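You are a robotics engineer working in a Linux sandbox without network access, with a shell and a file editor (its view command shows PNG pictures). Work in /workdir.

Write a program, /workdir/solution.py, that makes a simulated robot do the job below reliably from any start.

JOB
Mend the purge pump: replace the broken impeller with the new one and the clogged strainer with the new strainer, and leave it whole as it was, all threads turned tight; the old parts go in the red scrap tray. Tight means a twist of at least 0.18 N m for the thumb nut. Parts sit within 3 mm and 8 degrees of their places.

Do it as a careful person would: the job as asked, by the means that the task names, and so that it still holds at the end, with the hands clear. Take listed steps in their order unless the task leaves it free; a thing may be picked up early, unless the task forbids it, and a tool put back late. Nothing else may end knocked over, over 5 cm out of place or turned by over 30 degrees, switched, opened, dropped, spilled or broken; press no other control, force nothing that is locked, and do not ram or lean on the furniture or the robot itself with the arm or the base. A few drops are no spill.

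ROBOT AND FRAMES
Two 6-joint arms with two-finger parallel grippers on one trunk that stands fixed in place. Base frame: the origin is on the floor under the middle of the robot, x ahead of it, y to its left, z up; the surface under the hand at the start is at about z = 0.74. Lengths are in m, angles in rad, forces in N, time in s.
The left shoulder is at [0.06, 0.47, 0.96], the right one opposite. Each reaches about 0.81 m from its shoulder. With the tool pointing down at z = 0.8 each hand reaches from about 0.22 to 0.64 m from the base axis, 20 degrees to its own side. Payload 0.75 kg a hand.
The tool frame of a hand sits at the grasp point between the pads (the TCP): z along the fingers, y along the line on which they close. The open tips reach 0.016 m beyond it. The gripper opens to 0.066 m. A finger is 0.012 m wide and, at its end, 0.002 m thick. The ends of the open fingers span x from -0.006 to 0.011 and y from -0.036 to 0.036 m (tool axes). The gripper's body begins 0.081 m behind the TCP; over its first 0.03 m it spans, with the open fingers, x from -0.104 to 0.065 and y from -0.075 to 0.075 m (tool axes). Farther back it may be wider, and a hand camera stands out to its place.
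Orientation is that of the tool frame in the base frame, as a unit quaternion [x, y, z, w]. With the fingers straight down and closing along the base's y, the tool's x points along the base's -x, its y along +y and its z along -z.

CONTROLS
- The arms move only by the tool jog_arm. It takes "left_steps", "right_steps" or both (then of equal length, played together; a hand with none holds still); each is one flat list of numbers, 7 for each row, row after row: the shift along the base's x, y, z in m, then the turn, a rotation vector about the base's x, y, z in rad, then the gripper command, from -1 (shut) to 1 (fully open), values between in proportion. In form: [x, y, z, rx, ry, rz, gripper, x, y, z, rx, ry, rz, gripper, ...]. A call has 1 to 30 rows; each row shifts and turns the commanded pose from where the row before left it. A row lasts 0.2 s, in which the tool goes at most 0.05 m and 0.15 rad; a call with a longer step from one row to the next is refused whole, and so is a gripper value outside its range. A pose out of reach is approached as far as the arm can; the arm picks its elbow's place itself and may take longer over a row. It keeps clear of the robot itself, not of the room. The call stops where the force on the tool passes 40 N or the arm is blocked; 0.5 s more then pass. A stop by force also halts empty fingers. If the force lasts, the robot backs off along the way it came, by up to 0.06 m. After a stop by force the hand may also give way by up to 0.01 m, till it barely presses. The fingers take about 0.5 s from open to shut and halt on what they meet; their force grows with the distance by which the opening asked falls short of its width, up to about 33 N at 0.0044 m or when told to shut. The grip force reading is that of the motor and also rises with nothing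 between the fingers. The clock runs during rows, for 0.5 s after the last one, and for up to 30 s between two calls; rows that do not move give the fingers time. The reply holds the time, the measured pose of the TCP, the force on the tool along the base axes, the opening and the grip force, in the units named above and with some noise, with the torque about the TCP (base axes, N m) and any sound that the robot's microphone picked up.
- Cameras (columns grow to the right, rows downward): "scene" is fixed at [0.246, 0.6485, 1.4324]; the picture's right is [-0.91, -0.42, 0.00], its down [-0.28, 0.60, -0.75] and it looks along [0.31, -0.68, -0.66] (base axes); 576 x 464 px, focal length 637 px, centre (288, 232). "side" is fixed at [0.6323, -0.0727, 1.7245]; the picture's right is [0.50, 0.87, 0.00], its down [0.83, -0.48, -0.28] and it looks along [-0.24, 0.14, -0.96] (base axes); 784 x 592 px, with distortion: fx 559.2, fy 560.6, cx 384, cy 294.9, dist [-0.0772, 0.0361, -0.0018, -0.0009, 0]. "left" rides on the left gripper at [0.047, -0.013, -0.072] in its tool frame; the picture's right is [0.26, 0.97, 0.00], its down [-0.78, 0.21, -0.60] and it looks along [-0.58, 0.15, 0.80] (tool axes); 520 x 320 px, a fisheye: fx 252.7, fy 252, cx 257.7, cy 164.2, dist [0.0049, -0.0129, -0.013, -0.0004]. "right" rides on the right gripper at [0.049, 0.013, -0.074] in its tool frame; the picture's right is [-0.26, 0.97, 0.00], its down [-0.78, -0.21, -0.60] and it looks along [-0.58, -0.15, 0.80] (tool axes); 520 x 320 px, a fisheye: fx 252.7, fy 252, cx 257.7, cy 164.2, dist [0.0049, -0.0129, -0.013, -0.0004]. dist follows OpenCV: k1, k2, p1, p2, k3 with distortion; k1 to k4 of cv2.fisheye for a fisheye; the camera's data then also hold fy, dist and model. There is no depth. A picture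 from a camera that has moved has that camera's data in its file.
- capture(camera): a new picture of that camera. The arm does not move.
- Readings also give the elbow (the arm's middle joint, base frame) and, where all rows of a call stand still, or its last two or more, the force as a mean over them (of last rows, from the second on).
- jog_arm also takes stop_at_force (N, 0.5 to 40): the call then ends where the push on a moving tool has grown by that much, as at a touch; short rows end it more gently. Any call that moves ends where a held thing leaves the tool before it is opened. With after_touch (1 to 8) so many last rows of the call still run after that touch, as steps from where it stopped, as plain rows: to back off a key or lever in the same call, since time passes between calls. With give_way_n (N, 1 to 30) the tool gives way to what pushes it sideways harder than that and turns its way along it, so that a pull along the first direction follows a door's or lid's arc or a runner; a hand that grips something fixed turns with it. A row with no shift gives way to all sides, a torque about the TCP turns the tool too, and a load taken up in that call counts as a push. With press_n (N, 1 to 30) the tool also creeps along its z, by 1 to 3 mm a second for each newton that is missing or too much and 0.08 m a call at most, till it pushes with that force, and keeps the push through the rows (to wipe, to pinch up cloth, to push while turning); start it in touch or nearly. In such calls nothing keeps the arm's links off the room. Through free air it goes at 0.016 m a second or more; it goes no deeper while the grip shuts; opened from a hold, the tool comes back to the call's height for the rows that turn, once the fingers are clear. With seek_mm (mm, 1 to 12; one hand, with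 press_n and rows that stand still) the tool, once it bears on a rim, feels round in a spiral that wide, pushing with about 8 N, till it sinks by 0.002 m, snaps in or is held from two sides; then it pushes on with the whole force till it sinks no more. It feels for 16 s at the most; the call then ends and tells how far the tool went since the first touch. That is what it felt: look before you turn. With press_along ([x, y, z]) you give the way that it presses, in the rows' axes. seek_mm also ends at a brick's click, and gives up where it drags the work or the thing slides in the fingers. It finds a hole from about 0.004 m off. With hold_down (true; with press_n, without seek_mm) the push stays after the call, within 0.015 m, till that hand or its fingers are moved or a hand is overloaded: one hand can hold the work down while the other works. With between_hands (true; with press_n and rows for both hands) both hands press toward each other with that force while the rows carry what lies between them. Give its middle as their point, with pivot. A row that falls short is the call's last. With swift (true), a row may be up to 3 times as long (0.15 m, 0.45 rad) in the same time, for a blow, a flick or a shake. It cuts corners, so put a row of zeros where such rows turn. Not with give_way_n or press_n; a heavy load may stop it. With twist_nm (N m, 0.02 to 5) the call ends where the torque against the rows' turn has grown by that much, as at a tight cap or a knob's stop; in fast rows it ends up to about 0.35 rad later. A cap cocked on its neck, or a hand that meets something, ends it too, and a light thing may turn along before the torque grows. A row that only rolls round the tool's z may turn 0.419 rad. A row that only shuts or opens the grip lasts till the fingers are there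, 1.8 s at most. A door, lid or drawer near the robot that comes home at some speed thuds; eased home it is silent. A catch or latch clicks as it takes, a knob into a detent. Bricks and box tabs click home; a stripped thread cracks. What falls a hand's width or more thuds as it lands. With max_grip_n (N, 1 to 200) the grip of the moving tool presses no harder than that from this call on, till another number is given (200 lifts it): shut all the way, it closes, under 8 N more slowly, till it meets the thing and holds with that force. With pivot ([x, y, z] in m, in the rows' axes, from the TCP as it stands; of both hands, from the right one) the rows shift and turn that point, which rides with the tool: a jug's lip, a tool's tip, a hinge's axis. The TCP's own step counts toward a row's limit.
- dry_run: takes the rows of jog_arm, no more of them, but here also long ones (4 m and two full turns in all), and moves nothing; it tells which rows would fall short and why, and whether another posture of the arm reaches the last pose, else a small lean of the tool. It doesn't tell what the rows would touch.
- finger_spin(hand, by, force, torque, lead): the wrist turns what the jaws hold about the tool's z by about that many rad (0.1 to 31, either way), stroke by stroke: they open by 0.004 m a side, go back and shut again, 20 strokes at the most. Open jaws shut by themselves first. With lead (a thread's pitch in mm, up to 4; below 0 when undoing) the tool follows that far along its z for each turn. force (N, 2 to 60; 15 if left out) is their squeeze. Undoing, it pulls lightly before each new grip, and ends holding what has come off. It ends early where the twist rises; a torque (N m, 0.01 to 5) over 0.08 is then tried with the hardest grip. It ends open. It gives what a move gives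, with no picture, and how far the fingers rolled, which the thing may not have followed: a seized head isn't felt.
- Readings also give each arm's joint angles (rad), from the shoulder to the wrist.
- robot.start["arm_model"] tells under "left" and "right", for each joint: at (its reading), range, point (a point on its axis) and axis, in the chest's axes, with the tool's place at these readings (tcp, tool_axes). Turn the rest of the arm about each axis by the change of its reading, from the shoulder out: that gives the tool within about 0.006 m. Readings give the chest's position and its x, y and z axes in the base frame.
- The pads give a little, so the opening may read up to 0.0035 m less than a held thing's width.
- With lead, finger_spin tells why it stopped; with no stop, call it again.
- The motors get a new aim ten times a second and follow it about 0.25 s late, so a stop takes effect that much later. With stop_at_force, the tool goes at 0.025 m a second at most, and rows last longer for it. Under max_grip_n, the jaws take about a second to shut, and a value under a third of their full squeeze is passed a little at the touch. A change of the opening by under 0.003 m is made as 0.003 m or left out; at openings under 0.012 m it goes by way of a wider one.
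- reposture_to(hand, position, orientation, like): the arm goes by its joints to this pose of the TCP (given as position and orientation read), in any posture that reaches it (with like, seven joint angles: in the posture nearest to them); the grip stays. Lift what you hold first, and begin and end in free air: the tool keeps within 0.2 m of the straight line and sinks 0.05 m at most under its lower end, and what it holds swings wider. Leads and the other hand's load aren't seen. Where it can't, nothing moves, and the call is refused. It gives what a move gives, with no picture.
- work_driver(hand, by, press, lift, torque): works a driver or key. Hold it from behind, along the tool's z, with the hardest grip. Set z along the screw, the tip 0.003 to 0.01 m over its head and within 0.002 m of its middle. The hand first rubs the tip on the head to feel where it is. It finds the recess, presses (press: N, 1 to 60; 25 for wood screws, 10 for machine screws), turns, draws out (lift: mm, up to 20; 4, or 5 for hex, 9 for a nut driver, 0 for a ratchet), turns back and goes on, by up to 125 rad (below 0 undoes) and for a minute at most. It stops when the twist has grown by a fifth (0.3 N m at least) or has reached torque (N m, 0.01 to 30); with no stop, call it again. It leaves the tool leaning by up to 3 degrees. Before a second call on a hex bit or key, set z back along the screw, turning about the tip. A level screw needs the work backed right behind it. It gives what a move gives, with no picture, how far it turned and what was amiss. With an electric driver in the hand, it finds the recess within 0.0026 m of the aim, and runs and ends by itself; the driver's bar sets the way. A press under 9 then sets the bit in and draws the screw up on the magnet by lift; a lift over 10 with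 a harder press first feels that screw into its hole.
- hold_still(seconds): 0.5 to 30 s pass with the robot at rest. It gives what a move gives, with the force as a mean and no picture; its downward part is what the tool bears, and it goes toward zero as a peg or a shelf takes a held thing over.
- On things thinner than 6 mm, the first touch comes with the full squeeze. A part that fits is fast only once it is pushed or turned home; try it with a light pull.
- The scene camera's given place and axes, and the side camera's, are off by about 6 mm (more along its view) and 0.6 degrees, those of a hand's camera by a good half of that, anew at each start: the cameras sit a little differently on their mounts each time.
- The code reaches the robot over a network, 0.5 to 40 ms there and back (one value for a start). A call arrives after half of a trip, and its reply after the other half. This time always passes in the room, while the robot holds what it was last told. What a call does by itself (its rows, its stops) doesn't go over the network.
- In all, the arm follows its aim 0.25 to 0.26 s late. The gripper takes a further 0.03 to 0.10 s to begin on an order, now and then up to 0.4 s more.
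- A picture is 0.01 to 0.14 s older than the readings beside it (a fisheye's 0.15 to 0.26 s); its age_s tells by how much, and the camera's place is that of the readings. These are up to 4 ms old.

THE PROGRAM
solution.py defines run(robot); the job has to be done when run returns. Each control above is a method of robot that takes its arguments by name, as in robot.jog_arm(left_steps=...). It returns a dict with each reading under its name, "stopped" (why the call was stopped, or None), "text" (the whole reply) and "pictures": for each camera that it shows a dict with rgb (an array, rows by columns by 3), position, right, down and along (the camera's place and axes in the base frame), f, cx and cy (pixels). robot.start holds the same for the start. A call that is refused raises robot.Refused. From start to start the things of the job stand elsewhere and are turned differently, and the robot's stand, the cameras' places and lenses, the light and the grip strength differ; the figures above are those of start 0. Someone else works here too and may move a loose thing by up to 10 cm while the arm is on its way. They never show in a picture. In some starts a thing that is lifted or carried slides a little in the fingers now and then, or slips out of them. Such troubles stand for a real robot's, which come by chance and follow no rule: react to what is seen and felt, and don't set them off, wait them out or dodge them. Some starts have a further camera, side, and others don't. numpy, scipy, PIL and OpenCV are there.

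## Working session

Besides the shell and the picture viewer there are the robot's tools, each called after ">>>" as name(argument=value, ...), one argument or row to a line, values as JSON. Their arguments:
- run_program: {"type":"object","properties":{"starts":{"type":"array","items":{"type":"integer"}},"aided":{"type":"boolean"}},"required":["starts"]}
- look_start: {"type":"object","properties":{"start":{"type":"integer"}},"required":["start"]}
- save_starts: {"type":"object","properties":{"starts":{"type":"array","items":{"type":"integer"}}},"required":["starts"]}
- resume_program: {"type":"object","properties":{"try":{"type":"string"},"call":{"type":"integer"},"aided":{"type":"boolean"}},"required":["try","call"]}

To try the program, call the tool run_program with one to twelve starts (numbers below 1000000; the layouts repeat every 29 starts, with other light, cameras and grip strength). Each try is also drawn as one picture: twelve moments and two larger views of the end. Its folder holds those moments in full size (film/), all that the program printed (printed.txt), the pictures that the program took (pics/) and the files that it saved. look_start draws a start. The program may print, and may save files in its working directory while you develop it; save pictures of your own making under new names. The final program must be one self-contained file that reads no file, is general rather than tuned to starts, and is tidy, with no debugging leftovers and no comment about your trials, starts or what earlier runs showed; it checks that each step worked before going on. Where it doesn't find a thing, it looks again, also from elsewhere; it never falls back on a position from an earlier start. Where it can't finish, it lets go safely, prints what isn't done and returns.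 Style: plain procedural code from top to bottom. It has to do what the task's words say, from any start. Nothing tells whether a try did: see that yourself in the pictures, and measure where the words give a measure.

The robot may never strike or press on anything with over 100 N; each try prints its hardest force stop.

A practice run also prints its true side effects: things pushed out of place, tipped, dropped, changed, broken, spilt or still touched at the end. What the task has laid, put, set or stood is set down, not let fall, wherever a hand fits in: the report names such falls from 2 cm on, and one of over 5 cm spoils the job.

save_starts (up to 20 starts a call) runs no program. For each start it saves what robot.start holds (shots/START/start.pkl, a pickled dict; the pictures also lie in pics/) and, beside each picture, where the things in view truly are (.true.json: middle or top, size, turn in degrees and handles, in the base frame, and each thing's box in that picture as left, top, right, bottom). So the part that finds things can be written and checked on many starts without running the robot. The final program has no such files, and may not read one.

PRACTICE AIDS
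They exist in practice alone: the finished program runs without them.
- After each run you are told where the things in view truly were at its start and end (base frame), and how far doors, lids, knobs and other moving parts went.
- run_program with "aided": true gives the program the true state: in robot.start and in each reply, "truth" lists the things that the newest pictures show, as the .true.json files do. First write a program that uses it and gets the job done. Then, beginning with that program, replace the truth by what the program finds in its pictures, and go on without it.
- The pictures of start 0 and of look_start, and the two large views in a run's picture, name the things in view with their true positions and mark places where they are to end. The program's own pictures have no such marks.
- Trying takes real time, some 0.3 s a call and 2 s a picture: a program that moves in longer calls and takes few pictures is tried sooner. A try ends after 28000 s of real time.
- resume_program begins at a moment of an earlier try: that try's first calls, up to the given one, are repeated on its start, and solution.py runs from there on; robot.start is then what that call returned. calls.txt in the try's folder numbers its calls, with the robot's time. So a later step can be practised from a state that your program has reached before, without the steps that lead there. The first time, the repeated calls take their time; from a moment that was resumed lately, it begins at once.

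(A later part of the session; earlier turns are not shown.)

```bash
cd /workdir; cat src/b_vision.py src/c_look.py
```

```text
# ---------------------------------------------------------------- cameras

def pixels(picture, points):
    """Where points, given in the camera's frame, lie in its picture."""
    if picture.get("model") == "fisheye":
        radius = np.hypot(points[..., 0], points[..., 1]) + 1e-12
        angle = np.arctan2(radius, points[..., 2])
        k1, k2, k3, k4 = picture["dist"]
        a2 = np.minimum(angle * angle, 1.7)
        scale = angle * (1 + a2 * (k1 + a2 * (k2 + a2 * (k3 + a2 * k4)))) / radius
        x, y = points[..., 0] * scale, points[..., 1] * scale
    else:
        depth = np.maximum(points[..., 2], 1e-3)
        x, y = points[..., 0] / depth, points[..., 1] / depth
        k1, k2, p1, p2, k3 = picture.get("dist", np.zeros(5))
        r2 = np.minimum(x * x + y * y, 1.2)
        scale = 1 + r2 * (k1 + r2 * (k2 + r2 * k3))
        x, y = (x * scale + 2 * p1 * x * y + p2 * (r2 + 2 * x * x),
                y * scale + p1 * (r2 + 2 * y * y) + 2 * p2 * x * y)
    return np.stack([picture["cx"] + picture["f"] * x,
                     picture["cy"] + picture.get("fy", picture["f"]) * y], -1)


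def sample(image, spots):
    spots = spots.astype(np.float32)
    return cv2.remap(image, spots[..., 0], spots[..., 1], cv2.INTER_LINEAR,
                     borderMode=cv2.BORDER_REPLICATE)


def view_of(picture):
    """A picture with its camera's pose, its brightness and warmth, and the pixels that count."""
    soft = cv2.GaussianBlur(picture["rgb"].astype(np.float32), (0, 0), 0.7)
    clear = np.zeros(soft.shape[:2], np.uint8)
    clear[2:-2, 2:-2] = 1
    if picture.get("model") == "fisheye":
        rows, columns = np.indices(clear.shape)
        clear[np.hypot(columns - picture["cx"], rows - picture["cy"]) > 1.037 * picture["f"]] = 0
    axes = square(np.transpose([picture["right"], picture["down"], picture["along"]]))
    return SimpleNamespace(picture=picture, pose=pose(axes, picture["position"]), clear=clear,
                           rgb=soft, tones=np.dstack([soft.mean(2), soft[..., 0] - soft[..., 2]]))


def without(view, frame, hulls):
    """The view, less what these convex hulls cover of it."""
    covered = np.zeros_like(view.clear)
    for hull in hulls:
        points = apply(inv(view.pose) @ frame, hull)
        if points[:, 2].min() > 0:
            corners = np.round(pixels(view.picture, points)).astype(np.int32)
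            cv2.fillConvexPoly(covered, cv2.convexHull(corners), 1)
    covered = cv2.dilate(covered, np.ones((7, 7), np.uint8))
    return SimpleNamespace(**{**vars(view), "clear": view.clear * (1 - covered)})


def snap(camera):
    view = view_of(job.robot.capture(camera=camera)["pictures"][camera])
    if camera in HANDS:
        view.pose = tool(camera) @ mount(camera)
        view = without(view, view.pose @ inv(arms[camera].mount), finger_hulls(width(camera)))
    return view


# ---------------------------------------------------------------- shapes

# The ranges of brightness and of warmth; where two do not overlap, their edge has a known sign.
PAINT = {
    "any": (0, 255, -2, 2), "dark": (0, 39, -2, 2), "well": (0, 49, -2, 2),
    "wood": (90, 255, 0.25, 0.7), "plate": (10, 85, -0.12, 0.1), "steel": (0, 255, -0.1, 0.3),
    "blue": (10, 110, -0.7, -0.13), "deck": (50, 170, -0.7, -0.13), "flank": (10, 49, -0.7, -0.13),
    "grey": (75, 220, -0.25, 0.03), "shade": (30, 74, -0.2, 0.2),
    "brass": (40, 255, 0.1, 2), "knurl": (20, 200, 0.4, 2), "red": (20, 89, 0.8, 2),
    "white": (171, 255, -0.1, 0.2), "ivory": (40, 170, -0.1, 0.6),
    "brown": (40, 89, 0.1, 2), "grime": (20, 89, 0.1, 2),
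}


def box(x, y, half_x, half_y, low, high, top, side, lines="tbv"):
    """An upright solid. The lines that show are those at its top, its bottom, or vertical."""
    return SimpleNamespace(round=False, middle=np.array([x, y]), half=np.array([half_x, half_y]),
                           low=low, high=high, top=top, side=side, lines=lines)


def drum(x, radius, low, high, top, side, lines="tbv"):
    solid = box(x, 0, radius, radius, low, high, top, side, lines)
    solid.round = True
    return solid


def hole(x, radius, height, paint="dark"):
    return drum(x, radius, height - 0.002, height + 1e-5, paint, paint, "t")


def shifted(solids, x, z):
    return [SimpleNamespace(**{**vars(solid), "middle": solid.middle + [x, 0],
                               "low": solid.low + z, "high": solid.high + z}) for solid in solids]


def impeller_shape(top, side):
    return [drum(0, 0.021, 0, 0.002, top, side, "t"), drum(0, 0.0069, 0, 0.026, top, side, "t"),
            hole(0, 0.0025, 0.026)]


def strainer_shape(top, side):
    return [drum(0, 0.012, 0, 0.028, top, side)]


NUT = [drum(0, 0.013, 0.0077, 0.0185, "brass", "knurl"), hole(0, 0.0028, 0.0185)]
# The cover's frame stands under the large dome, by which it is held.
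COVER = [box(-0.029, 0, 0.08, 0.027, 0, 0.008, "grey", "shade", "t"),
         drum(-0.051, 0.0133, 0.008, 0.0215, "grey", "shade", "bv"),
         drum(-0.051, 0.0115, 0.008, 0.023, "grey", "shade", "t"),
         drum(0, 0.0174, 0.008, 0.0215, "grey", "shade", "bv"),
         drum(0, 0.0156, 0.008, 0.023, "grey", "shade", "t")]
TRAY = [box(0, 0, 0.065, 0.055, 0, 0.025, "red", "red", "tb")]
PUMP_BASE = [box(0, 0, 0.0914, 0.0544, 0.0042, 0.0072, "plate", "plate", "tb"),
             drum(-0.022, 0.024, 0, 0.0455, "any", "any", ""),
             drum(0.028, 0.016, 0, 0.0455, "blue", "blue", ""),
             box(-0.022, 0.04, 0.006, 0.014, 0.05, 0.063, "any", "any", ""),
             box(0.022, 0.04, 0.006, 0.014, 0.05, 0.063, "any", "any", ""),
             drum(-STUD, 0.0026, 0.066, 0.088, "steel", "steel", ""),
             drum(STUD, 0.0026, 0.066, 0.088, "steel", "steel", "")]
PUMP_SHUT = [box(0, 0, 0.0795, 0.0284, 0.0455, 0.069, "blue", "blue", "bv")]
PUMP_OPEN = [box(0, 0, 0.0795, 0.0286, 0.046, 0.066, "deck", "flank"),
             hole(-0.0215, 0.0225, 0.066, "well"), hole(0.029, 0.013, 0.066, "well")]


def pump_shape():
    """The pump with the parts that are on it now."""
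    solids = PUMP_BASE + (PUMP_SHUT if job.cover.where == "pump" else PUMP_OPEN)
    for part in job.parts:
        if part.where == "pump":
            solids = solids + shifted(part.shape, part.seat[0], part.seat[2] + part.rise)
    return solids


def hulls_of(solids):
    """Convex pieces, short enough to stay convex in a fisheye's picture."""
    hulls, angles = [], np.linspace(0, 2 * np.pi, 24, endpoint=False)
    for solid in solids:
        rings = [np.c_[np.cos(angles), np.sin(angles)]] if solid.round else [
            [(x + dx, y) for dx in (0, 0.25) for y in (-1, 0, 1)] for x in np.arange(-1, 1, 0.25)]
        hulls += [[(*spot, z) for spot in solid.middle + solid.half * ring
                   for z in (solid.low, solid.high)] for ring in rings]
    return hulls


def finger_hulls(opening):
    blade = [(0.008, 0, 0.016), (0.008, 0.002, 0.016), (-0.0014, 0, 0.016), (-0.026, 0.0066, -0.052),
             (0.018, 0.023, -0.033), (0.018, 0.005, -0.033), (0.01, 0.007, -0.066),
             (-0.02, 0.007, -0.066)]
    knuckle = [(0.0175 + 0.0085 * np.cos(angle), y, -0.044 + 0.0085 * np.sin(angle))
               for angle in np.linspace(-1, 2, 8) for y in (0.0055, 0.0265)]
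    knuckle += [(0.022, 0.007, -0.07), (0.022, 0.03, -0.07), (-0.02, 0.007, -0.066)]
    return [(np.array(hull) + [0, opening / 2, 0]) * [1, side, 1]
            for side in (-1, 1) for hull in (blade, knuckle)]


def finger_edges(hand, opening):
    points, ways, signs = [], [], []
    for side in (-1, 1):
        lines = [((0.0086, 0.0023, 0.0154), (0.0149, 0.0152, -0.0145), 20, -1)]
        if side == SIDE[hand] or opening > 0.045:
            lines += [((-0.0016, 0.0001, 0.0142), (-0.0226, 0.006, -0.0452), 24, 1),
                      ((0.006, 0, 0.016), (0.001, 0, 0.016), 5, 1)]
        for start, end, count, dark in lines:
            line = (np.linspace(start, end, count) + [0, opening / 2, 0]) * [1, side, 1]
            points += list(line)
            ways += [(line[1] - line[0]) / norm(line[1] - line[0])] * count
            signs += [[dark * side, 0]] * count
    return np.array(points), np.array(ways), np.array(signs)


def distance(solids, frame, points):
    """How far each point is from the nearest of the solids."""
    points, nearest = apply(inv(frame), points), np.inf
    for solid in solids:
        offset = np.abs(points[..., :2] - solid.middle)
        across = (np.maximum(norm(offset, axis=-1) - solid.half[0], 0) if solid.round
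                  else norm(np.maximum(offset - solid.half, 0), axis=-1))
        nearest = np.minimum(nearest, np.hypot(across, np.maximum(points[..., 2] - solid.high, 0)))
    return nearest


def cast(solids, eye, points, ground, shrink=0.0):
    """Where the rays from the eye through the points first meet a solid, and the paint there."""
    rays = points - eye
    rays[np.abs(rays) < 1e-9] = 1e-9
    flat = rays[:, :2]
    nearest = np.full(len(points), np.inf)
    paint = np.tile(np.array(PAINT[ground], float), (len(points), 1))
    for solid in solids:
        start, half = eye[:2] - solid.middle, solid.half - shrink
        lids = np.sort((np.array([solid.low, solid.high - shrink]) - eye[2]) / rays[:, 2:], 1)
        if solid.round:
            length = (flat ** 2).sum(1)
            middle = -(flat @ start) / length
            chord = middle ** 2 - (start @ start - half[0] ** 2) / length
            chord = np.sign(chord) * np.sqrt(np.abs(chord))
            near, far = middle - chord, middle + chord
        else:
            walls = np.sort([(-half - start) / flat, (half - start) / flat], 0)
            near, far = walls[0].max(1), walls[1].min(1)
        enter = np.maximum(near, lids[:, 0])
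        hit = (enter > 0) & (enter < np.minimum(far, lids[:, 1])) & (enter < nearest)
        nearest[hit] = enter[hit]
        paint[hit] = np.where((near > lids[:, 0])[hit, None], PAINT[solid.side], PAINT[solid.top])
    return nearest, paint


def wire(solids, eye):
    """Points along the solids' lines, and the way that each line runs there."""
    points, ways, straight = [], [], []
    for solid in solids:
        heights = [z for z, key in ((solid.high, "t"), (solid.low, "b")) if key in solid.lines]
        if solid.round:
            radius, towards = solid.half[0], eye[:2] - solid.middle
            angles = np.linspace(0, 2 * np.pi, min(60, int(3200 * radius) + 6), endpoint=False)
            ring = np.c_[np.cos(angles), np.sin(angles), 0 * angles]
            for z in heights:
                points.append([*solid.middle, z] + radius * ring)
                ways.append(np.cross([0, 0, 1], ring))
            spread = np.arccos(min(1, radius / norm(towards)))
            angles = np.arctan2(towards[1], towards[0]) + np.array([-spread, spread])
            posts = solid.middle + radius * np.c_[np.cos(angles), np.sin(angles)]
        else:
            posts = solid.middle + solid.half * [(-1, -1), (1, -1), (1, 1), (-1, 1)]
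            straight += [((*posts[k - 1], z), (*posts[k], z)) for z in heights for k in range(4)]
        if "v" in solid.lines:
            straight += [((*post, solid.low), (*post, solid.high)) for post in posts]
    for start, end in np.array(straight):
        count = int(np.clip(norm(end - start) / 0.0025, 2, 60))
        points.append(start + (end - start) * (np.arange(count)[:, None] + 0.5) / count)
        ways.append(np.tile((end - start) / norm(end - start), (count, 1)))
    return np.vstack(points), np.vstack(ways)


def outline(solids, ground="wood"):
    """A function that gives the edges which an eye sees: their points, ways and signs."""
    def edges(eye):
        points, ways = wire(solids, eye)
        across, far = np.cross(points - eye, ways), norm(points - eye, axis=1)
        size = norm(across, axis=1) + 1e-12
        across *= (0.0005 * far / size)[:, None]
        one = cast(solids, eye, points - across, ground)[1]
        other = cast(solids, eye, points + across, ground)[1]
        signs = 1.0 * (other[:, ::2] > one[:, 1::2]) - (one[:, ::2] > other[:, 1::2])
        seen = cast(solids, eye, points, ground, 1e-4)[0] > 0.999
        seen &= (size > 0.25 * far) & (one != other).any(1)
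        return points[seen], ways[seen], signs[seen]
    return edges


# ---------------------------------------------------------------- fitting outlines to pictures
# A thing's pose in the camera is sought as outer @ nudge(change) @ inner,
# where doubt tells how large each of the six parts of the change may be.

def trace(view, frame, points, ways):
    """The edge points in the picture, their normals, and which of them are in sight."""
    spots = pixels(view.picture, apply(frame, points))
    along = pixels(view.picture, apply(frame, points + 1e-4 * ways)) - spots
    along /= norm(along, axis=1)[:, None] + 1e-12
    column, row = np.clip(np.round(spots).astype(int), 0, np.array(view.clear.shape[::-1]) - 1).T
    return spots, np.c_[-along[:, 1], along[:, 0]], view.clear[row, column] > 0


def crossings(view, spots, normals, signs, span):
    """The three strongest edges across each spot: how far off they are, and how sure."""
    offsets = np.arange(-span - 1, span + 1.01, 0.5)
    lines = spots[:, None] + offsets[:, None] * normals[:, None]
    along = normals[:, None, ::-1] * [1, -1]
    tones = sum(sample(view.tones, lines + k * along) for k in (-1.5, 0, 1.5)) / 3
    slope = tones[:, 2:] - tones[:, :-2]
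    mean = cv2.blur(tones, (17, 1), borderType=cv2.BORDER_REPLICATE)[:, 1:-1] + [30, 0]
    slope[..., 1] -= slope[..., 0] * mean[..., 1] / mean[..., 0]
    slope = slope / mean[..., :1]
    slope = np.where(signs[:, None] != 0, slope * signs[:, None], 0.8 * np.abs(slope))
    strength = np.maximum(slope.sum(-1), 0)
    before, here, after = strength[:, :-2], strength[:, 1:-1], strength[:, 2:]
    peaks = np.where((here > before) & (here >= after), here, 0)
    places = offsets[2:-2] + 0.25 * (before - after) / np.minimum(before - 2 * here + after, -1e-9)
    best = np.argsort(-peaks, axis=1)[:, :3]
    peaks = np.take_along_axis(peaks, best, 1)
    trust = peaks ** 2 / (peaks ** 2 + 0.025 ** 2) * np.sqrt(peaks / (peaks[:, :1] + 1e-9))
    return np.take_along_axis(places, best, 1), trust


def refine(view, edges, outer, inner, doubt, change, spans=(6, 3, 2.5)):
    """Draw the outline onto the nearest edges. The score is the share of it that lies on one."""
    for span in spans:
        frame = outer @ nudge(change) @ inner
        points, ways, signs = edges(inv(frame)[:3, 3])
        spots, normals, seen = trace(view, frame, points, ways)
        if seen.sum() < 12:
            return SimpleNamespace(change=change, score=0.0, weight=np.zeros(0))
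        points, spots, normals = points[seen], spots[seen], normals[seen]
        places, trust = crossings(view, spots, normals, signs[seen], span)

        def moved(change):
            now = pixels(view.picture, apply(outer @ nudge(change) @ inner, points))
            return ((now - spots) * normals).sum(1)

        slopes = np.array([moved(change + 1e-5 * unit) / 1e-5 for unit in np.eye(6)]).T * doubt
        for blur in np.geomspace(0.6 * span, max(0.8, 0.2 * span), 6):
            misses = places - moved(change)[:, None]
            weights = trust / (1 + (misses / blur) ** 2) ** 2
            best = np.arange(len(points)), weights.argmax(1)
            pull = slopes.T * weights[best] / (2 * blur) ** 2
            change = change + doubt * np.linalg.solve(pull @ slopes + np.eye(6),
                                                      pull @ misses[best] - change / doubt)
    return SimpleNamespace(change=change, score=weights[best].mean(), weight=weights[best],
                           points=points, normals=normals,
                           hits=spots + normals * places[best][:, None])


def guesses(view, edges, outer, inner, doubt, knee=0.06):
    """The four likeliest changes, out of many that are tried on an ever sharper picture."""
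    random = np.random.default_rng(0)
    points, ways, signs = edges(inv(outer @ inner)[:3, 3])
    normals, seen = trace(view, outer @ inner, points, ways)[1:]
    some = np.argsort(random.random(len(points)) - 0.3 * seen)[:140]
    points, normals, signs = apply(inner, points[some]), np.float32(normals[some]), signs[some]
    light = view.tones[..., 0] + 30
    tones = cv2.GaussianBlur(np.dstack([np.log(light), view.tones[..., 1] / light]), (0, 0), 0.8)
    slopes = np.dstack(np.gradient(tones, axis=(1, 0))) * view.clear[..., None]
    changes = np.vstack([np.zeros(6), random.normal(size=(6000, 6)) * doubt])
    for blur, spread in ((4, 0.2), (2.5, 0.09), (1.5, 0)):
        field = cv2.GaussianBlur(slopes, (0, 0), blur) * (2.5 * blur) * view.clear[..., None]
        turns = outer[:3, :3] @ Rotation.from_rotvec(changes[:, 3:]).as_matrix()
        placed = points @ turns.transpose(0, 2, 1) + apply(outer, changes[:, :3])[:, None]
        spots = pixels(view.picture, np.float32(placed))
        slope = sample(field, spots)
        slope = slope[..., :2] * normals[:, :1] + slope[..., 2:] * normals[:, 1:]
        power = np.maximum(np.where(signs != 0, slope * signs, 0.5 * np.abs(slope)).sum(-1), 0) ** 2
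        scores = (power / (power + knee ** 2)).mean(1) - 0.002 * ((changes / doubt) ** 2).sum(1)
        best = []
        for index in np.argsort(-scores)[:600]:
            if not best or np.abs(spots[best] - spots[index]).mean((1, 2)).min() > 0.8 * blur:
                best.append(index)
            if len(best) == 20:
                break
        scatter = random.normal(size=(100, len(best), 6)) * doubt * spread
        scatter[0] = 0
        changes = (changes[best] + scatter).reshape(-1, 6)
    return changes[:4]


def locate(view, solids, guess, doubt, pivot=None, ground="wood"):
    """Where the view shows the solids, near a guessed pose, and the score of the fit."""
    pivot = guess if pivot is None else pivot
    problem = view, outline(solids, ground), inv(view.pose) @ pivot, inv(pivot) @ guess, np.array(doubt)
    fits = [refine(*problem, change) for change in guesses(*problem)]
    best = max(fits, key=lambda fit: fit.score * fit.weight.sum())
    return pivot @ nudge(best.change) @ inv(pivot) @ guess, best.score


def calibrate(hand):
    """Find the camera's true place on the hand from the fingers in its pictures."""
    doubt = np.array([0.002, 0.002, 0.0045, 0.005, 0.005, 0.005])
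    inner, change, fits = inv(arms[hand].mount), None, []
    for opening in (OPEN, 0.02):
        send(hand, [opening])
        view = view_of(job.robot.capture(camera=hand)["pictures"][hand])
        problem = view, lambda eye: finger_edges(hand, width(hand)), np.eye(4), inner
        if change is None:
            change = guesses(*problem, 1.4 * doubt, knee=0.5)[0]
        fits.append(refine(*problem, 4 * doubt, change, (4, 3, 3)))
        change = fits[-1].change
        if fits[-1].score < 0.5:
            raise Trouble(f"the {hand} camera does not show the fingers clearly")

    def misses(change):
        return np.hstack([change / doubt] + [
            ((pixels(view.picture, apply(nudge(change) @ inner, fit.points)) - fit.hits)
             * fit.normals).sum(1) * np.sqrt(fit.weight) / 0.4 for fit in fits])

    arms[hand].mount = inv(nudge(least_squares(misses, change, x_scale=doubt).x) @ inner)


def see_held(hand, view):
    """Measure how the held part sits in the fingers; give back the view without it."""
    arm, frame = arms[hand], tool(hand)
    part = arm.held
    if abs(width(hand) - part.width) > 0.005:
        raise Trouble(f"the {part.name} is not held as it should be")
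    doubt = [0.0025, 0.0004, 0.0025, 0.02, 0.05, 0.03]
    found, score = locate(view, part.shape, frame @ arm.hold, doubt, frame @ level(0, 0, 0.013), "any")
    if score < 0.3:
        raise Trouble(f"the {part.name} does not show between the fingers")
    arm.hold = inv(frame) @ found
    return without(view, found, hulls_of(part.shape))


def see_pump(hand, doubt=0.004):
    """The pump's pose as the hand sees it now. This also teaches the arm's errors."""
    view, frame = snap(hand), tool(hand)
    if arms[hand].held:
        view = see_held(hand, view)
    found, score = locate(view, pump_shape(), pump(), [doubt] * 3 + [5 * doubt] * 3, frame)
    if score < 0.4:
        raise Trouble("the pump does not show where it was")
    first, slopes = 12 * HANDS.index(hand), np.zeros((6, 27))
    slopes[:, first:first + 6] = true_forward(hand, joints(hand))[1]
    slopes[:, first + 6:first + 12] = np.kron(np.eye(2), frame[:3, :3])
    slopes[[0, 1, 5], [24, 25, 26]] = -1
    slopes[:3, 26] = np.cross(frame[:3, 3] - pump()[:3, 3], [0, 0, 1])
    pump_may_have_moved(0.0005)
    learn(slopes, gap(pump() @ inv(found) @ frame, frame), [0.0006] * 3 + [0.003] * 3)
    correction = tool(hand) @ mount(hand) @ inv(view.pose)
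    if arms[hand].held:
        arms[hand].hold = inv(tool(hand)) @ correction @ frame @ arms[hand].hold
    view.pose, job.view = correction @ view.pose, view
    return correction @ found


def pump_may_have_moved(by=0.003):
    job.doubt[24:, 24:] += np.diag([by, by, 6 * by]) ** 2
```

```bash
cd /workdir; cat src/e_skills.py src/f_steps.py; cat solution.py; cat dev/wrap.py
```

```text
# ---------------------------------------------------------------- choosing grasps and places

def room_at(points, skip):
    """How far each point is from the nearest thing on the board, but for one."""
    room = distance(pump_shape(), pump(), points)
    for thing in job.parts + [job.tray]:
        if thing.where == "board" and thing is not skip:
            room = np.minimum(room, distance(thing.shape, thing.pose, points))
    return room


def hand_points(opening):
    """Points on the fingers and under the gripper's body, in the tool's frame."""
    points = [(x, y, -0.075) for x in np.linspace(-0.104, 0.065, 9) for y in np.linspace(-0.075, 0.075, 9)]
    for back in np.linspace(0, 0.06, 7):
        points += [(x, side * (opening / 2 + 0.002 + 0.43 * back), TIP - back)
                   for x in (0.008 + 0.25 * back, -0.002 - 0.35 * back) for side in (-1, 1)]
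    return np.array(points)


def room_for_hand(part, frame):
    return room_at(apply(frame, hand_points(part.opening)), part).min()


def seat_of(part, pump_pose, height=None):
    return pump_pose @ level(part.seat[0], 0, part.seat[2] + part.rise if height is None else height)


def yaw_on_pump(hand, part):
    """The yaw at which the fingers have room beside the part in its seat."""
    if part is job.cover:
        return yaw_of(pump()) + np.pi / 2
    if part.kind == "nut":
        return yaw_of(pump()) + np.pi / 2 - SIDE[hand] * (np.pi - STROKE) / 2
    return outward(hand, seat_of(part, pump())[:2, 3])


def grasp(part, frame, yaw, lean):
    return tips_at(apply(frame, [0, 0, part.grip]), yaw, lean, part.inset)


def carrying(hand, frame, yaw):
    """The tool's pose that puts the held part at a frame. A round part may take any yaw."""
    arm = arms[hand]
    if arm.held is not job.cover:
        frame = level(*frame[:3, 3], yaw - yaw_of(inv(arm.hold)))
    return frame @ inv(arm.hold)


def free_spot(hand, part):
    """A pose on the bare board for the held part, with room for the hand, and the hand's yaw."""
    x, y = np.meshgrid(*[np.arange(-half, half, 0.01) for half in job.board.half])
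    places = apply(job.board.pose, np.c_[x.ravel(), y.ravel(), np.zeros(x.size)])
    places = places[np.abs(reach(hand, places) - 0.42) < 0.11]
    rim = np.vstack(hulls_of(part.shape[:1]))[::2] * [1, 1, 0]
    best = -np.inf
    for yaw in -SIDE[hand] * np.arange(-0.5, 1.8, 0.26):
        frame = carrying(hand, level(0, 0, 0, yaw - np.pi / 2), yaw)
        foot = places[:, None] + apply(frame @ arms[hand].hold, rim)
        fingers = places[:, None] + apply(frame, hand_points(part.opening))
        inside = (job.board.half - np.abs(apply(inv(job.board.pose), foot)[..., :2])).min((1, 2))
        room = np.min([inside + part.overhang, room_at(foot, part).min(1),
                       room_at(fingers, part).min(1) + 0.01], 0)
        merit = np.minimum(room, 0.05) - 0.05 * np.abs(reach(hand, places) - 0.44)
        merit -= 0.002 * abs(yaw + 0.6 * SIDE[hand])
        if merit.max() > best:
            best, spot = merit.max(), (level(*places[merit.argmax()], yaw - np.pi / 2), yaw)
    if best < 0.002:
        raise Trouble(f"there is no room on the board for the {part.name}")
    return spot


# ---------------------------------------------------------------- taking and placing

def close_in(hand, part, find, yaw, lean):
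    """Bring the open fingers down round a part, looking on the way; give back its pose."""
    above = max(solid.high for solid in part.shape) - part.grip + 0.01
    move(hand, raised(grasp(part, find(0.006), yaw, lean), above + 0.003), opening=part.opening)
    goal = grasp(part, find(0.003), yaw, lean)
    settle(hand, raised(goal, above), across=0.0013, height=0.004)
    creep(hand, goal)
    found = find(0.002)
    settle(hand, grasp(part, found, yaw, lean), height=0.0015)
    return found


def take_hold(hand, part, found):
    arm = arms[hand]
    send(hand, [0.0])
    if abs(width(hand) - part.width) > 0.003:
        raise Trouble(f"the fingers did not close on the {part.name}")
    arm.hold = inv(tool(hand)) @ found
    arm.hold[1, 3] -= apply(arm.hold, [0, 0, part.grip])[1]
    arm.held, part.where = part, "hand"


def let_go(hand, where, frame):
    arm = arms[hand]
    relax(hand)
    send(hand, [arm.held.opening])
    arm.held.where, arm.held.pose, arm.held = where, frame, None


def reach_on_pump(hand, part, lean=0.0):
    """Bring the fingers round a part that sits on the pump; give back its pose."""
    yaw, place = yaw_on_pump(hand, part), seat_of(part, pump())
    if part.kind != "nut":
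        lean = max(lean, lean_for(hand, place[:3, 3], yaw))
    travel(hand, raised(grasp(part, place, yaw, lean), 0.05), opening=OPEN)
    pump_may_have_moved()
    return close_in(hand, part, lambda doubt: seat_of(part, see_pump(hand, doubt)), yaw, lean)


def draw_out(hand, part):
    creep(hand, raised(tool(hand), part.entry - part.seat[2] - part.rise + 0.006), speed=0.012)
    see_held(hand, snap(hand))


def take_from_board(hand, part):
    """Take a part with the lean that it needs on the pump, from a side where there is room."""
    seat = seat_of(part, pump())[:3, 3]
    least = 0 if part.kind == "nut" else lean_for(hand, seat, yaw_on_pump(hand, part))
    place, choices = part.pose[:3, 3], []
    for turn in np.linspace(-1.4, 1.4, 15):
        yaw = yaw_of(part.pose) + np.pi / 2 if part is job.cover else outward(hand, place) + turn
        lean = max(least, lean_for(hand, place, yaw))
        frame = grasp(part, part.pose, yaw, lean)
        short = norm(gap(within_reach(hand, frame), frame))
        choices.append((min(room_for_hand(part, frame), 0.015) - 0.004 * abs(turn) - 10 * short, yaw, lean))
    yaw, lean = max(choices)[1:]

    def find(doubt):
        found, score = locate(snap(hand), part.shape, part.pose, [doubt, doubt, 0.0012, 0.005, 0.005, 8 * doubt])
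        if score < 0.4:
            raise Trouble(f"the {part.name} does not show where it was")
        part.pose = level(*found[:3, 3], yaw_of(found))
        return part.pose

    travel(hand, raised(grasp(part, part.pose, yaw, lean), 0.05), opening=part.opening)
    take_hold(hand, part, close_in(hand, part, find, yaw, lean))
    creep(hand, raised(tool(hand), 0.012))
    see_held(hand, snap(hand))


def set_down(hand, frame, yaw, where):
    travel(hand, raised(carrying(hand, frame, yaw), 0.04))
    see_held(hand, snap(hand))
    goal = carrying(hand, frame, yaw)
    move(hand, raised(goal, 0.008), speed=0.06)
    creep(hand, raised(goal, -0.003), press=True)
    let_go(hand, where, frame)
    move(hand, raised(tool(hand), 0.03), speed=0.06)


def fit_in(hand, part):
    """Lower the held part into its seat; where it lands on the rim, lift it and aim anew."""
    yaw, rest = yaw_on_pump(hand, part), part.seat[2] + part.rise

    def over(height):
        return carrying(hand, seat_of(part, found @ aside, height), yaw)

    def foot():
        return (inv(found) @ tool(hand) @ arms[hand].hold)[2, 3]

    found, aside = pump(), level(0, 0.04 * (part is job.cover), 0)
    travel(hand, over(0.115))
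    pump_may_have_moved()
    found, aside = see_pump(hand, 0.006), np.eye(4)
    move(hand, over(0.115), over(part.entry + 0.008), speed=0.08)
    for attempt in range(14):
        spiral = 0.0004 * np.sqrt(max(0, attempt - 2))
        aside = level(spiral * np.cos(2.4 * attempt), spiral * np.sin(2.4 * attempt), 0)
        found = see_pump(hand, 0.002)
        settle(hand, over(part.entry + 0.005), across=0.0006, yaw=0.006 if part is job.cover else 0.1)
        note('hover', hand, found)
        for _ in range(8):
            before = foot()
            creep(hand, over(max(min(before, part.entry) - 0.006, rest - 0.004)), press=True)
            note('press', hand, found)
            if before - foot() < 0.0015:
                break
        found = see_pump(hand, 0.002)
        note('seen', hand, found)
        if foot() < rest + 0.003:
            return found
        creep(hand, over(part.entry + 0.006))
    raise Trouble(f"the {part.name} does not go into its seat")


# ---------------------------------------------------------------- the nuts

def see_nut(hand, doubt=0.003):
    """Measure how high the hand's nut stands on its stud; give back the pump's pose."""
    nut = job.nuts[hand]
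    pump_may_have_moved()
    found = see_pump(hand, doubt)
    frame, score = locate(job.view, NUT, seat_of(nut, found), [1e-4, 1e-4, 0.002, 0.002, 0.002, 1e-6], ground="any")
    note('nut', hand, found, 'rise %.1f seen %.1f' % (nut.rise * 1000, 1000 * ((inv(found) @ frame)[2, 3] - nut.seat[2])))
    return found, (inv(found) @ frame)[2, 3] - nut.seat[2]


def stroke_ends(hand):
    """The two rolls between which the fingers stay clear of the domes."""
    middle = joints(hand)[5] + wrap(yaw_of(pump()) + np.pi / 2 - SIDE[hand] * np.pi / 2 - yaw_of(tool(hand)))
    middle = np.clip(middle, -2.95 + STROKE / 2, 2.95 - STROKE / 2)
    return middle - STROKE / 2, middle + STROKE / 2


def centre_on_nut(hand):
    nut = job.nuts[hand]
    send(hand, [rolled(hand, stroke_ends(hand)[hand == "left"])] * 2)
    found, rise = see_nut(hand)
    settle(hand, grasp(nut, seat_of(nut, found), yaw_of(tool(hand)), 0), height=0.0015, tries=4)
    return rise


def unscrew(hand):
    nut = job.nuts[hand]
    reach_on_pump(hand, nut)
    for stroke in range(1, 24):
        low, high = stroke_ends(hand)
        send(hand, [rolled(hand, low), 0.0, rolled(hand, high)])
        send(hand, [nut.opening])
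        nut.rise = min(THREAD, nut.rise + PITCH * STROKE / (2 * np.pi))
        if stroke % 4 == 3:
            centre_on_nut(hand)
    take_hold(hand, nut, seat_of(nut, pump()))
    draw_out(hand, nut)


# ---------------------------------------------------------------- shifting the pump

def handy_pose():
    """The nearest pose of the pump in which each hand reaches its nut upright."""
    steps = np.arange(-0.1, 0.101, 0.005)
    shifts = np.array([(x, y, 0) for x in steps for y in steps])
    others = [thing for thing in job.parts + [job.tray] if thing.where == "board"]
    others = np.vstack([apply(thing.pose, np.vstack(hulls_of(thing.shape[:1]))[::2]) for thing in others])
    best = np.inf
    for turn in np.arange(-0.4, 0.41, 0.05):
        frame = pump() @ level(0, 0, 0, turn)
        cost = norm(shifts, axis=1) + 0.1 * abs(turn)
        for hand in HANDS:
            cost += 10 * np.maximum(reach(hand, apply(frame, job.nuts[hand].seat) + shifts) - 0.552, 0)
        cost += 3 * np.maximum(0.025 - distance(PUMP_BASE[:1], frame, others - shifts[:, None]).min(1), 0)
        foot = apply(frame, np.vstack(hulls_of(PUMP_BASE[:1]))) + shifts[:, None]
        cost += np.maximum(np.abs(apply(inv(job.board.pose), foot)[..., :2]) - job.board.half, 0).max((1, 2))
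        if cost.min() < best:
            best, goal = cost.min(), level(*shifts[cost.argmin()]) @ frame
    return goal


def shift_pump(goal):
    """Slide the shut pump by a dome, bearing some of its weight so that the board stays put."""
    hand = min(HANDS, key=lambda hand: reach(hand, apply(pump(), job.domes[hand].seat))
               + reach(hand, apply(goal, job.domes[hand].seat)))
    dome = job.domes[hand]
    place = seat_of(dome, goal)[:3, 3]
    reach_on_pump(hand, dome, lean_for(hand, place, outward(hand, place)) + 0.15)
    send(hand, [0.0])
    if abs(width(hand) - dome.width) > 0.003:
        raise Trouble("the fingers did not close on the pump's dome")
    hold, extra = inv(pump()) @ tool(hand), np.zeros(6)
    for _ in range(5):
        end = goal @ hold
        move(hand, raised(tool(hand), LIFT), raised(pose(rot(extra[3:]) @ end[:3, :3], end[:3, 3] + extra[:3]), LIFT), speed=0.03)
        miss = gap(end, tool(hand)) * [1, 1, 0, 0, 0, 1]
        note('drag', hand, None, np.round(gap(end, tool(hand)) * 1000))
        if norm(miss[:2]) < 0.006 and abs(miss[5]) < 0.06:
            break
        extra += 0.8 * miss
    now = tool(hand) @ inv(hold)
    job.state[24:] += gap(level(*(apply(now, dome.seat) - rot([0, 0, yaw_of(now)]) @ dome.seat), yaw_of(now)), pump())[[0, 1, 5]]
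    send(hand, [dome.opening])
    move(hand, raised(tool(hand), 0.04), speed=0.06)
    pump_may_have_moved(0.01)
    see_pump(hand, 0.007)


# ---------------------------------------------------------------- the steps of the job

def begin(robot):
    job.robot, job.reply = robot, robot.start
    arm_doubt = [0.015, 0.012, 0.015, 0.04, 0.04, 0.025] + [0.0004, 0.0004, 0.0006] + [0.003] * 3
    job.state, job.doubt = np.zeros(27), np.diag(2 * arm_doubt + [0.03, 0.03, 0.2]) ** 2
    for index, hand in enumerate(HANDS):
        side = SIDE[hand]
        axes = [[0.2566 * side, -0.7758, -0.5764], [0.9665, 0.2058 * side, 0.1532 * side], [0, -0.5964, 0.8027]]
        arms[hand] = SimpleNamespace(model=arm_model(robot.start, hand), opening=OPEN, held=None,
                                     mount=pose(square(axes), [0.0485, -0.0128 * side, -0.0745]))
        # At the start the tool hangs a little under the pose that it is told to hold.
        told = pose(DOWN @ rot([0.0033 * side, -0.0014, 0.0032 * side]), robot.start[hand + "_position"])
        arms[hand].aim = inverse(hand, raised(told, 0.0074), joints(hand))
        # The joints' errors mostly cancel at the fingertips.
        slopes = np.zeros((3, 27))
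        slopes[:, 12 * index:12 * index + 6] = forward(hand, np.array([0.9, 0.7, 1.1, 0, 1.35, 0]))[1][:3]
        learn(slopes, np.zeros(3), [0.004] * 3)
    list_parts()


def list_parts():
    """Heights: the fingertips grip that far over a part's foot; at entry its foot meets the pump."""
    def part(name, shape, where, kind, **more):
        return SimpleNamespace(**{"name": name, "shape": shape, "where": where, "pose": None, "rise": 0.0,
                                  "inset": 0.0035, "overhang": 0.0, **kind, **more})

    impeller = dict(kind="impeller", width=0.013, opening=0.027, grip=0.017, seat=(-0.0215, 0, 0.054), entry=0.071)
    strainer = dict(kind="strainer", width=0.023, opening=0.035, grip=0.019, seat=(0.029, 0, 0.054), entry=0.066)
    cover = dict(kind="cover", width=0.034, opening=0.046, grip=0.013, seat=(0.029, 0, 0.066), entry=0.0885)
    nut = dict(kind="nut", width=0.0247, opening=0.034, grip=0.009, entry=0.0885, inset=0.0)
    job.cover = part("cover", COVER, "pump", cover, overhang=0.02)
    job.nuts = {hand: part(hand + " nut", NUT, "pump", nut, seat=(-SIDE[hand] * STUD, 0, 0.074)) for hand in HANDS}
    job.old = [part("broken impeller", impeller_shape("brown", "grime"), "pump", impeller),
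               part("clogged strainer", strainer_shape("brown", "grime"), "pump", strainer)]
    job.new = [part("new impeller", impeller_shape("white", "ivory"), "board", impeller),
               part("new strainer", strainer_shape("white", "ivory"), "board", strainer)]
    job.parts = [job.cover, *job.nuts.values(), *job.old, *job.new]
    job.domes = {"left": part("small dome", COVER, "pump", cover, width=0.026, opening=0.038, seat=(-0.022, 0, 0.066)),
                 "right": part("large dome", COVER, "pump", cover)}
    job.tray = SimpleNamespace(name="scrap tray", shape=TRAY, where="board", pose=None)


import sys; sys.path.insert(0,'/workdir/dev')
from wrap import *
def run(robot): probe(robot,main)
def screw(P,h,limit):
    nut=P.job.nuts[h]; a=P.arms[h]; P.take_from_board(h,nut); P.fit_in(h,nut); mark(P,'on'+h)
    low,high=P.stroke_ends(h); P.send(h,[P.rolled(h,high),P.rolled(h,low)]); P.note('first',h,P.pump()); P.let_go(h,'pump',None); seen=.006; rr=np.inf
    tn=lambda:tstr(true('nut',P.tool(h)[:3,3]))
    for n in range(1,36):
        if n%3==1:
            seen=P.centre_on_nut(h); print('    true',tn()); nut.rise=np.clip(.5*(nut.rise+seen),0,.006)
        low,high=P.stroke_ends(h); P.send(h,[P.rolled(h,high),0.]); 
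        if nut.rise>.0012:
            P.send(h,[P.rolled(h,low)],twist_nm=.2); P.note('stroke',h,P.pump())
        else:
            for r in np.linspace(high,low,13)[1:]:
                P.send(h,[P.rolled(h,r)]); d=P.joints(h)[5]-r
                if d>.012 or P.job.reply[h+'_ft_torque'][2]>.15: break
            else: r=None
            if r is not None:
                P.note('met',h,P.pump(),P.joints(h)[5])
                for i in range(24):
                    r-=.04; P.send(h,[P.rolled(h,r)]); P.job.robot.capture(camera=h) if i%2 else 0; P.note('tight',h,None,P.joints(h)[5],*((tn()[-14:],tstr(true('body'))) if i%2 else ()))
                    if P.job.reply[h+'_ft_torque'][2]>limit or r<low-.25: break
                if P.job.reply[h+'_ft_torque'][2]>min(limit,.35): break
        P.send(h,[nut.opening]); nut.rise=max(0,nut.rise-.000286)
    P.relax(h); P.send(h,[nut.opening]); P.centre_on_nut(h); P.park(h)
def main(P,robot):
    P.begin(robot); j=P.job; from_truth(P,robot.start['truth']); b=true('body'); j.state[24:]=*b['centre'][:2],np.radians(b['yaw']); start=int(os.getcwd().split('start')[-1])
    P.LIFT=.004 if start%2 else .009
    for h in P.HANDS: P.park(h)
    for h in P.HANDS:
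        P.move(h,P.tips_at([.38,j.state[25]+P.SIDE[h]*.17,.904],0)); P.calibrate(h)
        P.move(h,P.pump()@P.tips_at([-.04*P.SIDE[h],-.03,.155],np.pi/2),opening=P.OPEN); P.see_pump(h,.009); P.park(h)
    home=P.pump(); goal=P.handy_pose(); print('goal',mm(P.gap(goal,home))); mark(P,'ready')
    if np.linalg.norm(P.gap(goal,home))>.012: P.shift_pump(goal); [P.park(h) for h in P.HANDS]; mark(P,'shifted')
    for h in P.HANDS:
        P.unscrew(h); P.set_down(h,*P.free_spot(h,j.nuts[h]),'board')
        if h=='left': P.park(h)
        mark(P,'off'+h)
    P.take_hold(h,j.cover,P.reach_on_pump(h,j.cover)); P.draw_out(h,j.cover); P.set_down(h,*P.free_spot(h,j.cover),'board'); P.park(h); robot.capture(camera='scene'); mark(P,'open')
    P.take_from_board(h,j.cover); P.fit_in(h,j.cover); P.let_go(h,'pump',None); P.park(h); robot.capture(camera='scene'); mark(P,'shut')
    screw(P,'right',.4); robot.capture(camera='scene'); mark(P,'tight')
    screw(P,'left',1.5); robot.capture(camera='scene'); mark(P,'end')
"""development wrapper: logging, marks, resume"""
import sys,glob,types,pickle,time,traceback,os
import numpy as np, cv2
def source(): return ''.join(open(f).read() for f in sorted(glob.glob('/workdir/src/[a-z]_*.py'))).rstrip()+'\n'
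def load(path=None):
    P=types.ModuleType('P')
    if path: open(path,'w').write(source())
    exec(compile(source(),os.path.abspath(path or 'P.py'),'exec'),P.__dict__); return P
mm=lambda v:' '.join('%.1f'%(x*1000) for x in np.ravel(v))
D=types.SimpleNamespace(n=0,k=0,truth=None,log=[],fits=[],pics=[])
class Recorder:
    def __init__(s,robot): s.robot=robot; s.start=robot.start; s.Refused=robot.Refused
    def __getattr__(s,name):
        def f(**kw):
            r=getattr(s.robot,name)(**kw); D.n+=1
            if name=='capture':
                D.truth=r.get('truth'); p=r['pictures'][kw['camera']]; p['n']=D.n; p['truth']=D.truth; p['cam']=kw['camera']
            else:
                D.log.append((D.n,name,kw,r)); odd=[l for l in r['text'].split('\n') if any(w in l for w in('reach','sound','heard','stopped'))]
                if odd or r['stopped']: print('  !',D.n,r['stopped'],odd)
            return r
        return f
def draw(P,view,solids,T,f=2,ground='wood'):
    im=(255*(view.picture['rgb']/255.)**.75).astype(np.uint8); im=cv2.resize(im,None,fx=f,fy=f,interpolation=cv2.INTER_CUBIC)
    fit=P.refine(view,P.outline(solids,ground),P.inv(view.pose)@T,np.eye(4),np.full(6,1e-9),np.zeros(6),(2.5,))
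    if fit.score:
        for u,w in zip(P.pixels(view.picture,P.apply(P.inv(view.pose)@T,fit.points)),fit.weight): cv2.circle(im,tuple(int(round(v*16)) for v in (u+.5)*f-.5),16 if f>1.5 else 8,(0,255,0) if w>.35 else (255,0,0),-1,cv2.LINE_AA,4)
    return im
def true(name,near=None):
    c=[t for t in D.truth or [] if name in t['name'] and 'tilt' in t]
    if near is not None: c.sort(key=lambda t:np.linalg.norm(np.array(t['centre'])-near))
    return c[0] if c else None
def tname(p): return 'thumb nut' if 'nut' in p.name else p.name
def tstr(t): return '%s y%d t%d'%(' '.join('%d'%round(x*1000) for x in t['centre']),t['yaw'],t['tilt']) if t else ''
def hook(P):
    loc=P.locate
    def locate(view,solids,guess,doubt,pivot=None,ground='wood'):
        T,s=loc(view,solids,guess,doubt,pivot,ground); who=sys._getframe(1).f_code.co_name
        D.fits.append(dict(n=D.n,who=who,picture=view.picture,pose=view.pose,clear=np.packbits(view.clear),solids=solids,guess=guess,doubt=doubt,pivot=pivot,ground=ground,T=T,score=s))
        e=P.gap(T,guess); print('   fit',D.n,who,'%.2f'%s,'d',mm(e[:3]),'|',' '.join('%d'%round(x*1000) for x in e[3:]),'at',mm(T[:3,3])); return T,s
    P.locate=locate
    def note(tag,hand,found=None,*more):
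        r=P.job.reply; a=P.arms[hand]; s=''
        if a.held and found is not None:
            R=P.inv(found)@P.tool(hand)@a.hold; s='foot %s tilt %s yaw %d'%(mm(R[:3,3]-a.held.seat),mm(R[:2,2]),P.yaw_of(R)*1000 if a.held is P.job.cover else 0)
        elif found is not None: s='tip '+mm(P.apply(P.inv(found)@P.tool(hand),[0,0,.016]))
        print(' ',D.n,tag,s,'defl',*np.round((a.aim-P.aim_for(hand,P.joints(hand)))*1000).astype(int),'w',mm(P.width(hand)),'Fz',r[hand+'_wrist_force'][2],'M',r[hand+'_ft_torque'][2],*more)
    P.note=note
def mark(P,tag):
    pickle.dump(({k:v for k,v in vars(P.job).items() if k!='robot'},P.arms,D.n),open(f'state_{tag}.pkl','wb'))
    print('MARK',tag,D.n,'t',P.job.reply['time'],'|',*['%s %s;'%(t['name'].replace('purge pump ','')[:9],tstr(t)) for t in D.truth or [] if 'tilt' in t and 'shirt' not in t['name']])
def restore(P,robot,f):
    s,a,D.n=pickle.load(open(f,'rb')); vars(P.job).update(s); P.arms.update(a); P.job.robot=robot
def probe(robot,main):
    robot=Recorder(robot); t=time.time(); out=sys.stdout; sys.stdout=open('out.txt','w',1); P=load('P.py'); hook(P)
    try: main(P,robot)
    except Exception: print(traceback.format_exc()[-900:])
    finally: pickle.dump((D.log,D.fits),open('log.pkl','wb')); print('real %d cpu %d'%(time.time()-t,time.process_time())); sys.stdout=out
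def from_truth(P,T=None):
    D.truth=T or D.truth; j=P.job
    for p in j.new+[j.tray]:
        t=true(p.name)
        if t and p.where=='board': p.pose=P.level(*t['centre'][:2],P.BOARD,np.radians(t['yaw']))
    t=true('board'); j.board=types.SimpleNamespace(pose=P.level(*t['centre'][:2],P.BOARD,np.radians(t['yaw'])),half=np.array([.317,.17]))
def fits(run): return pickle.load(open(f'/workdir/runs/{run}/log.pkl','rb'))[1]
def view(P,f):
    v=P.view_of(f['picture']); v.pose=f['pose']; v.clear=np.unpackbits(f['clear'])[:v.clear.size].reshape(v.clear.shape); return v
```

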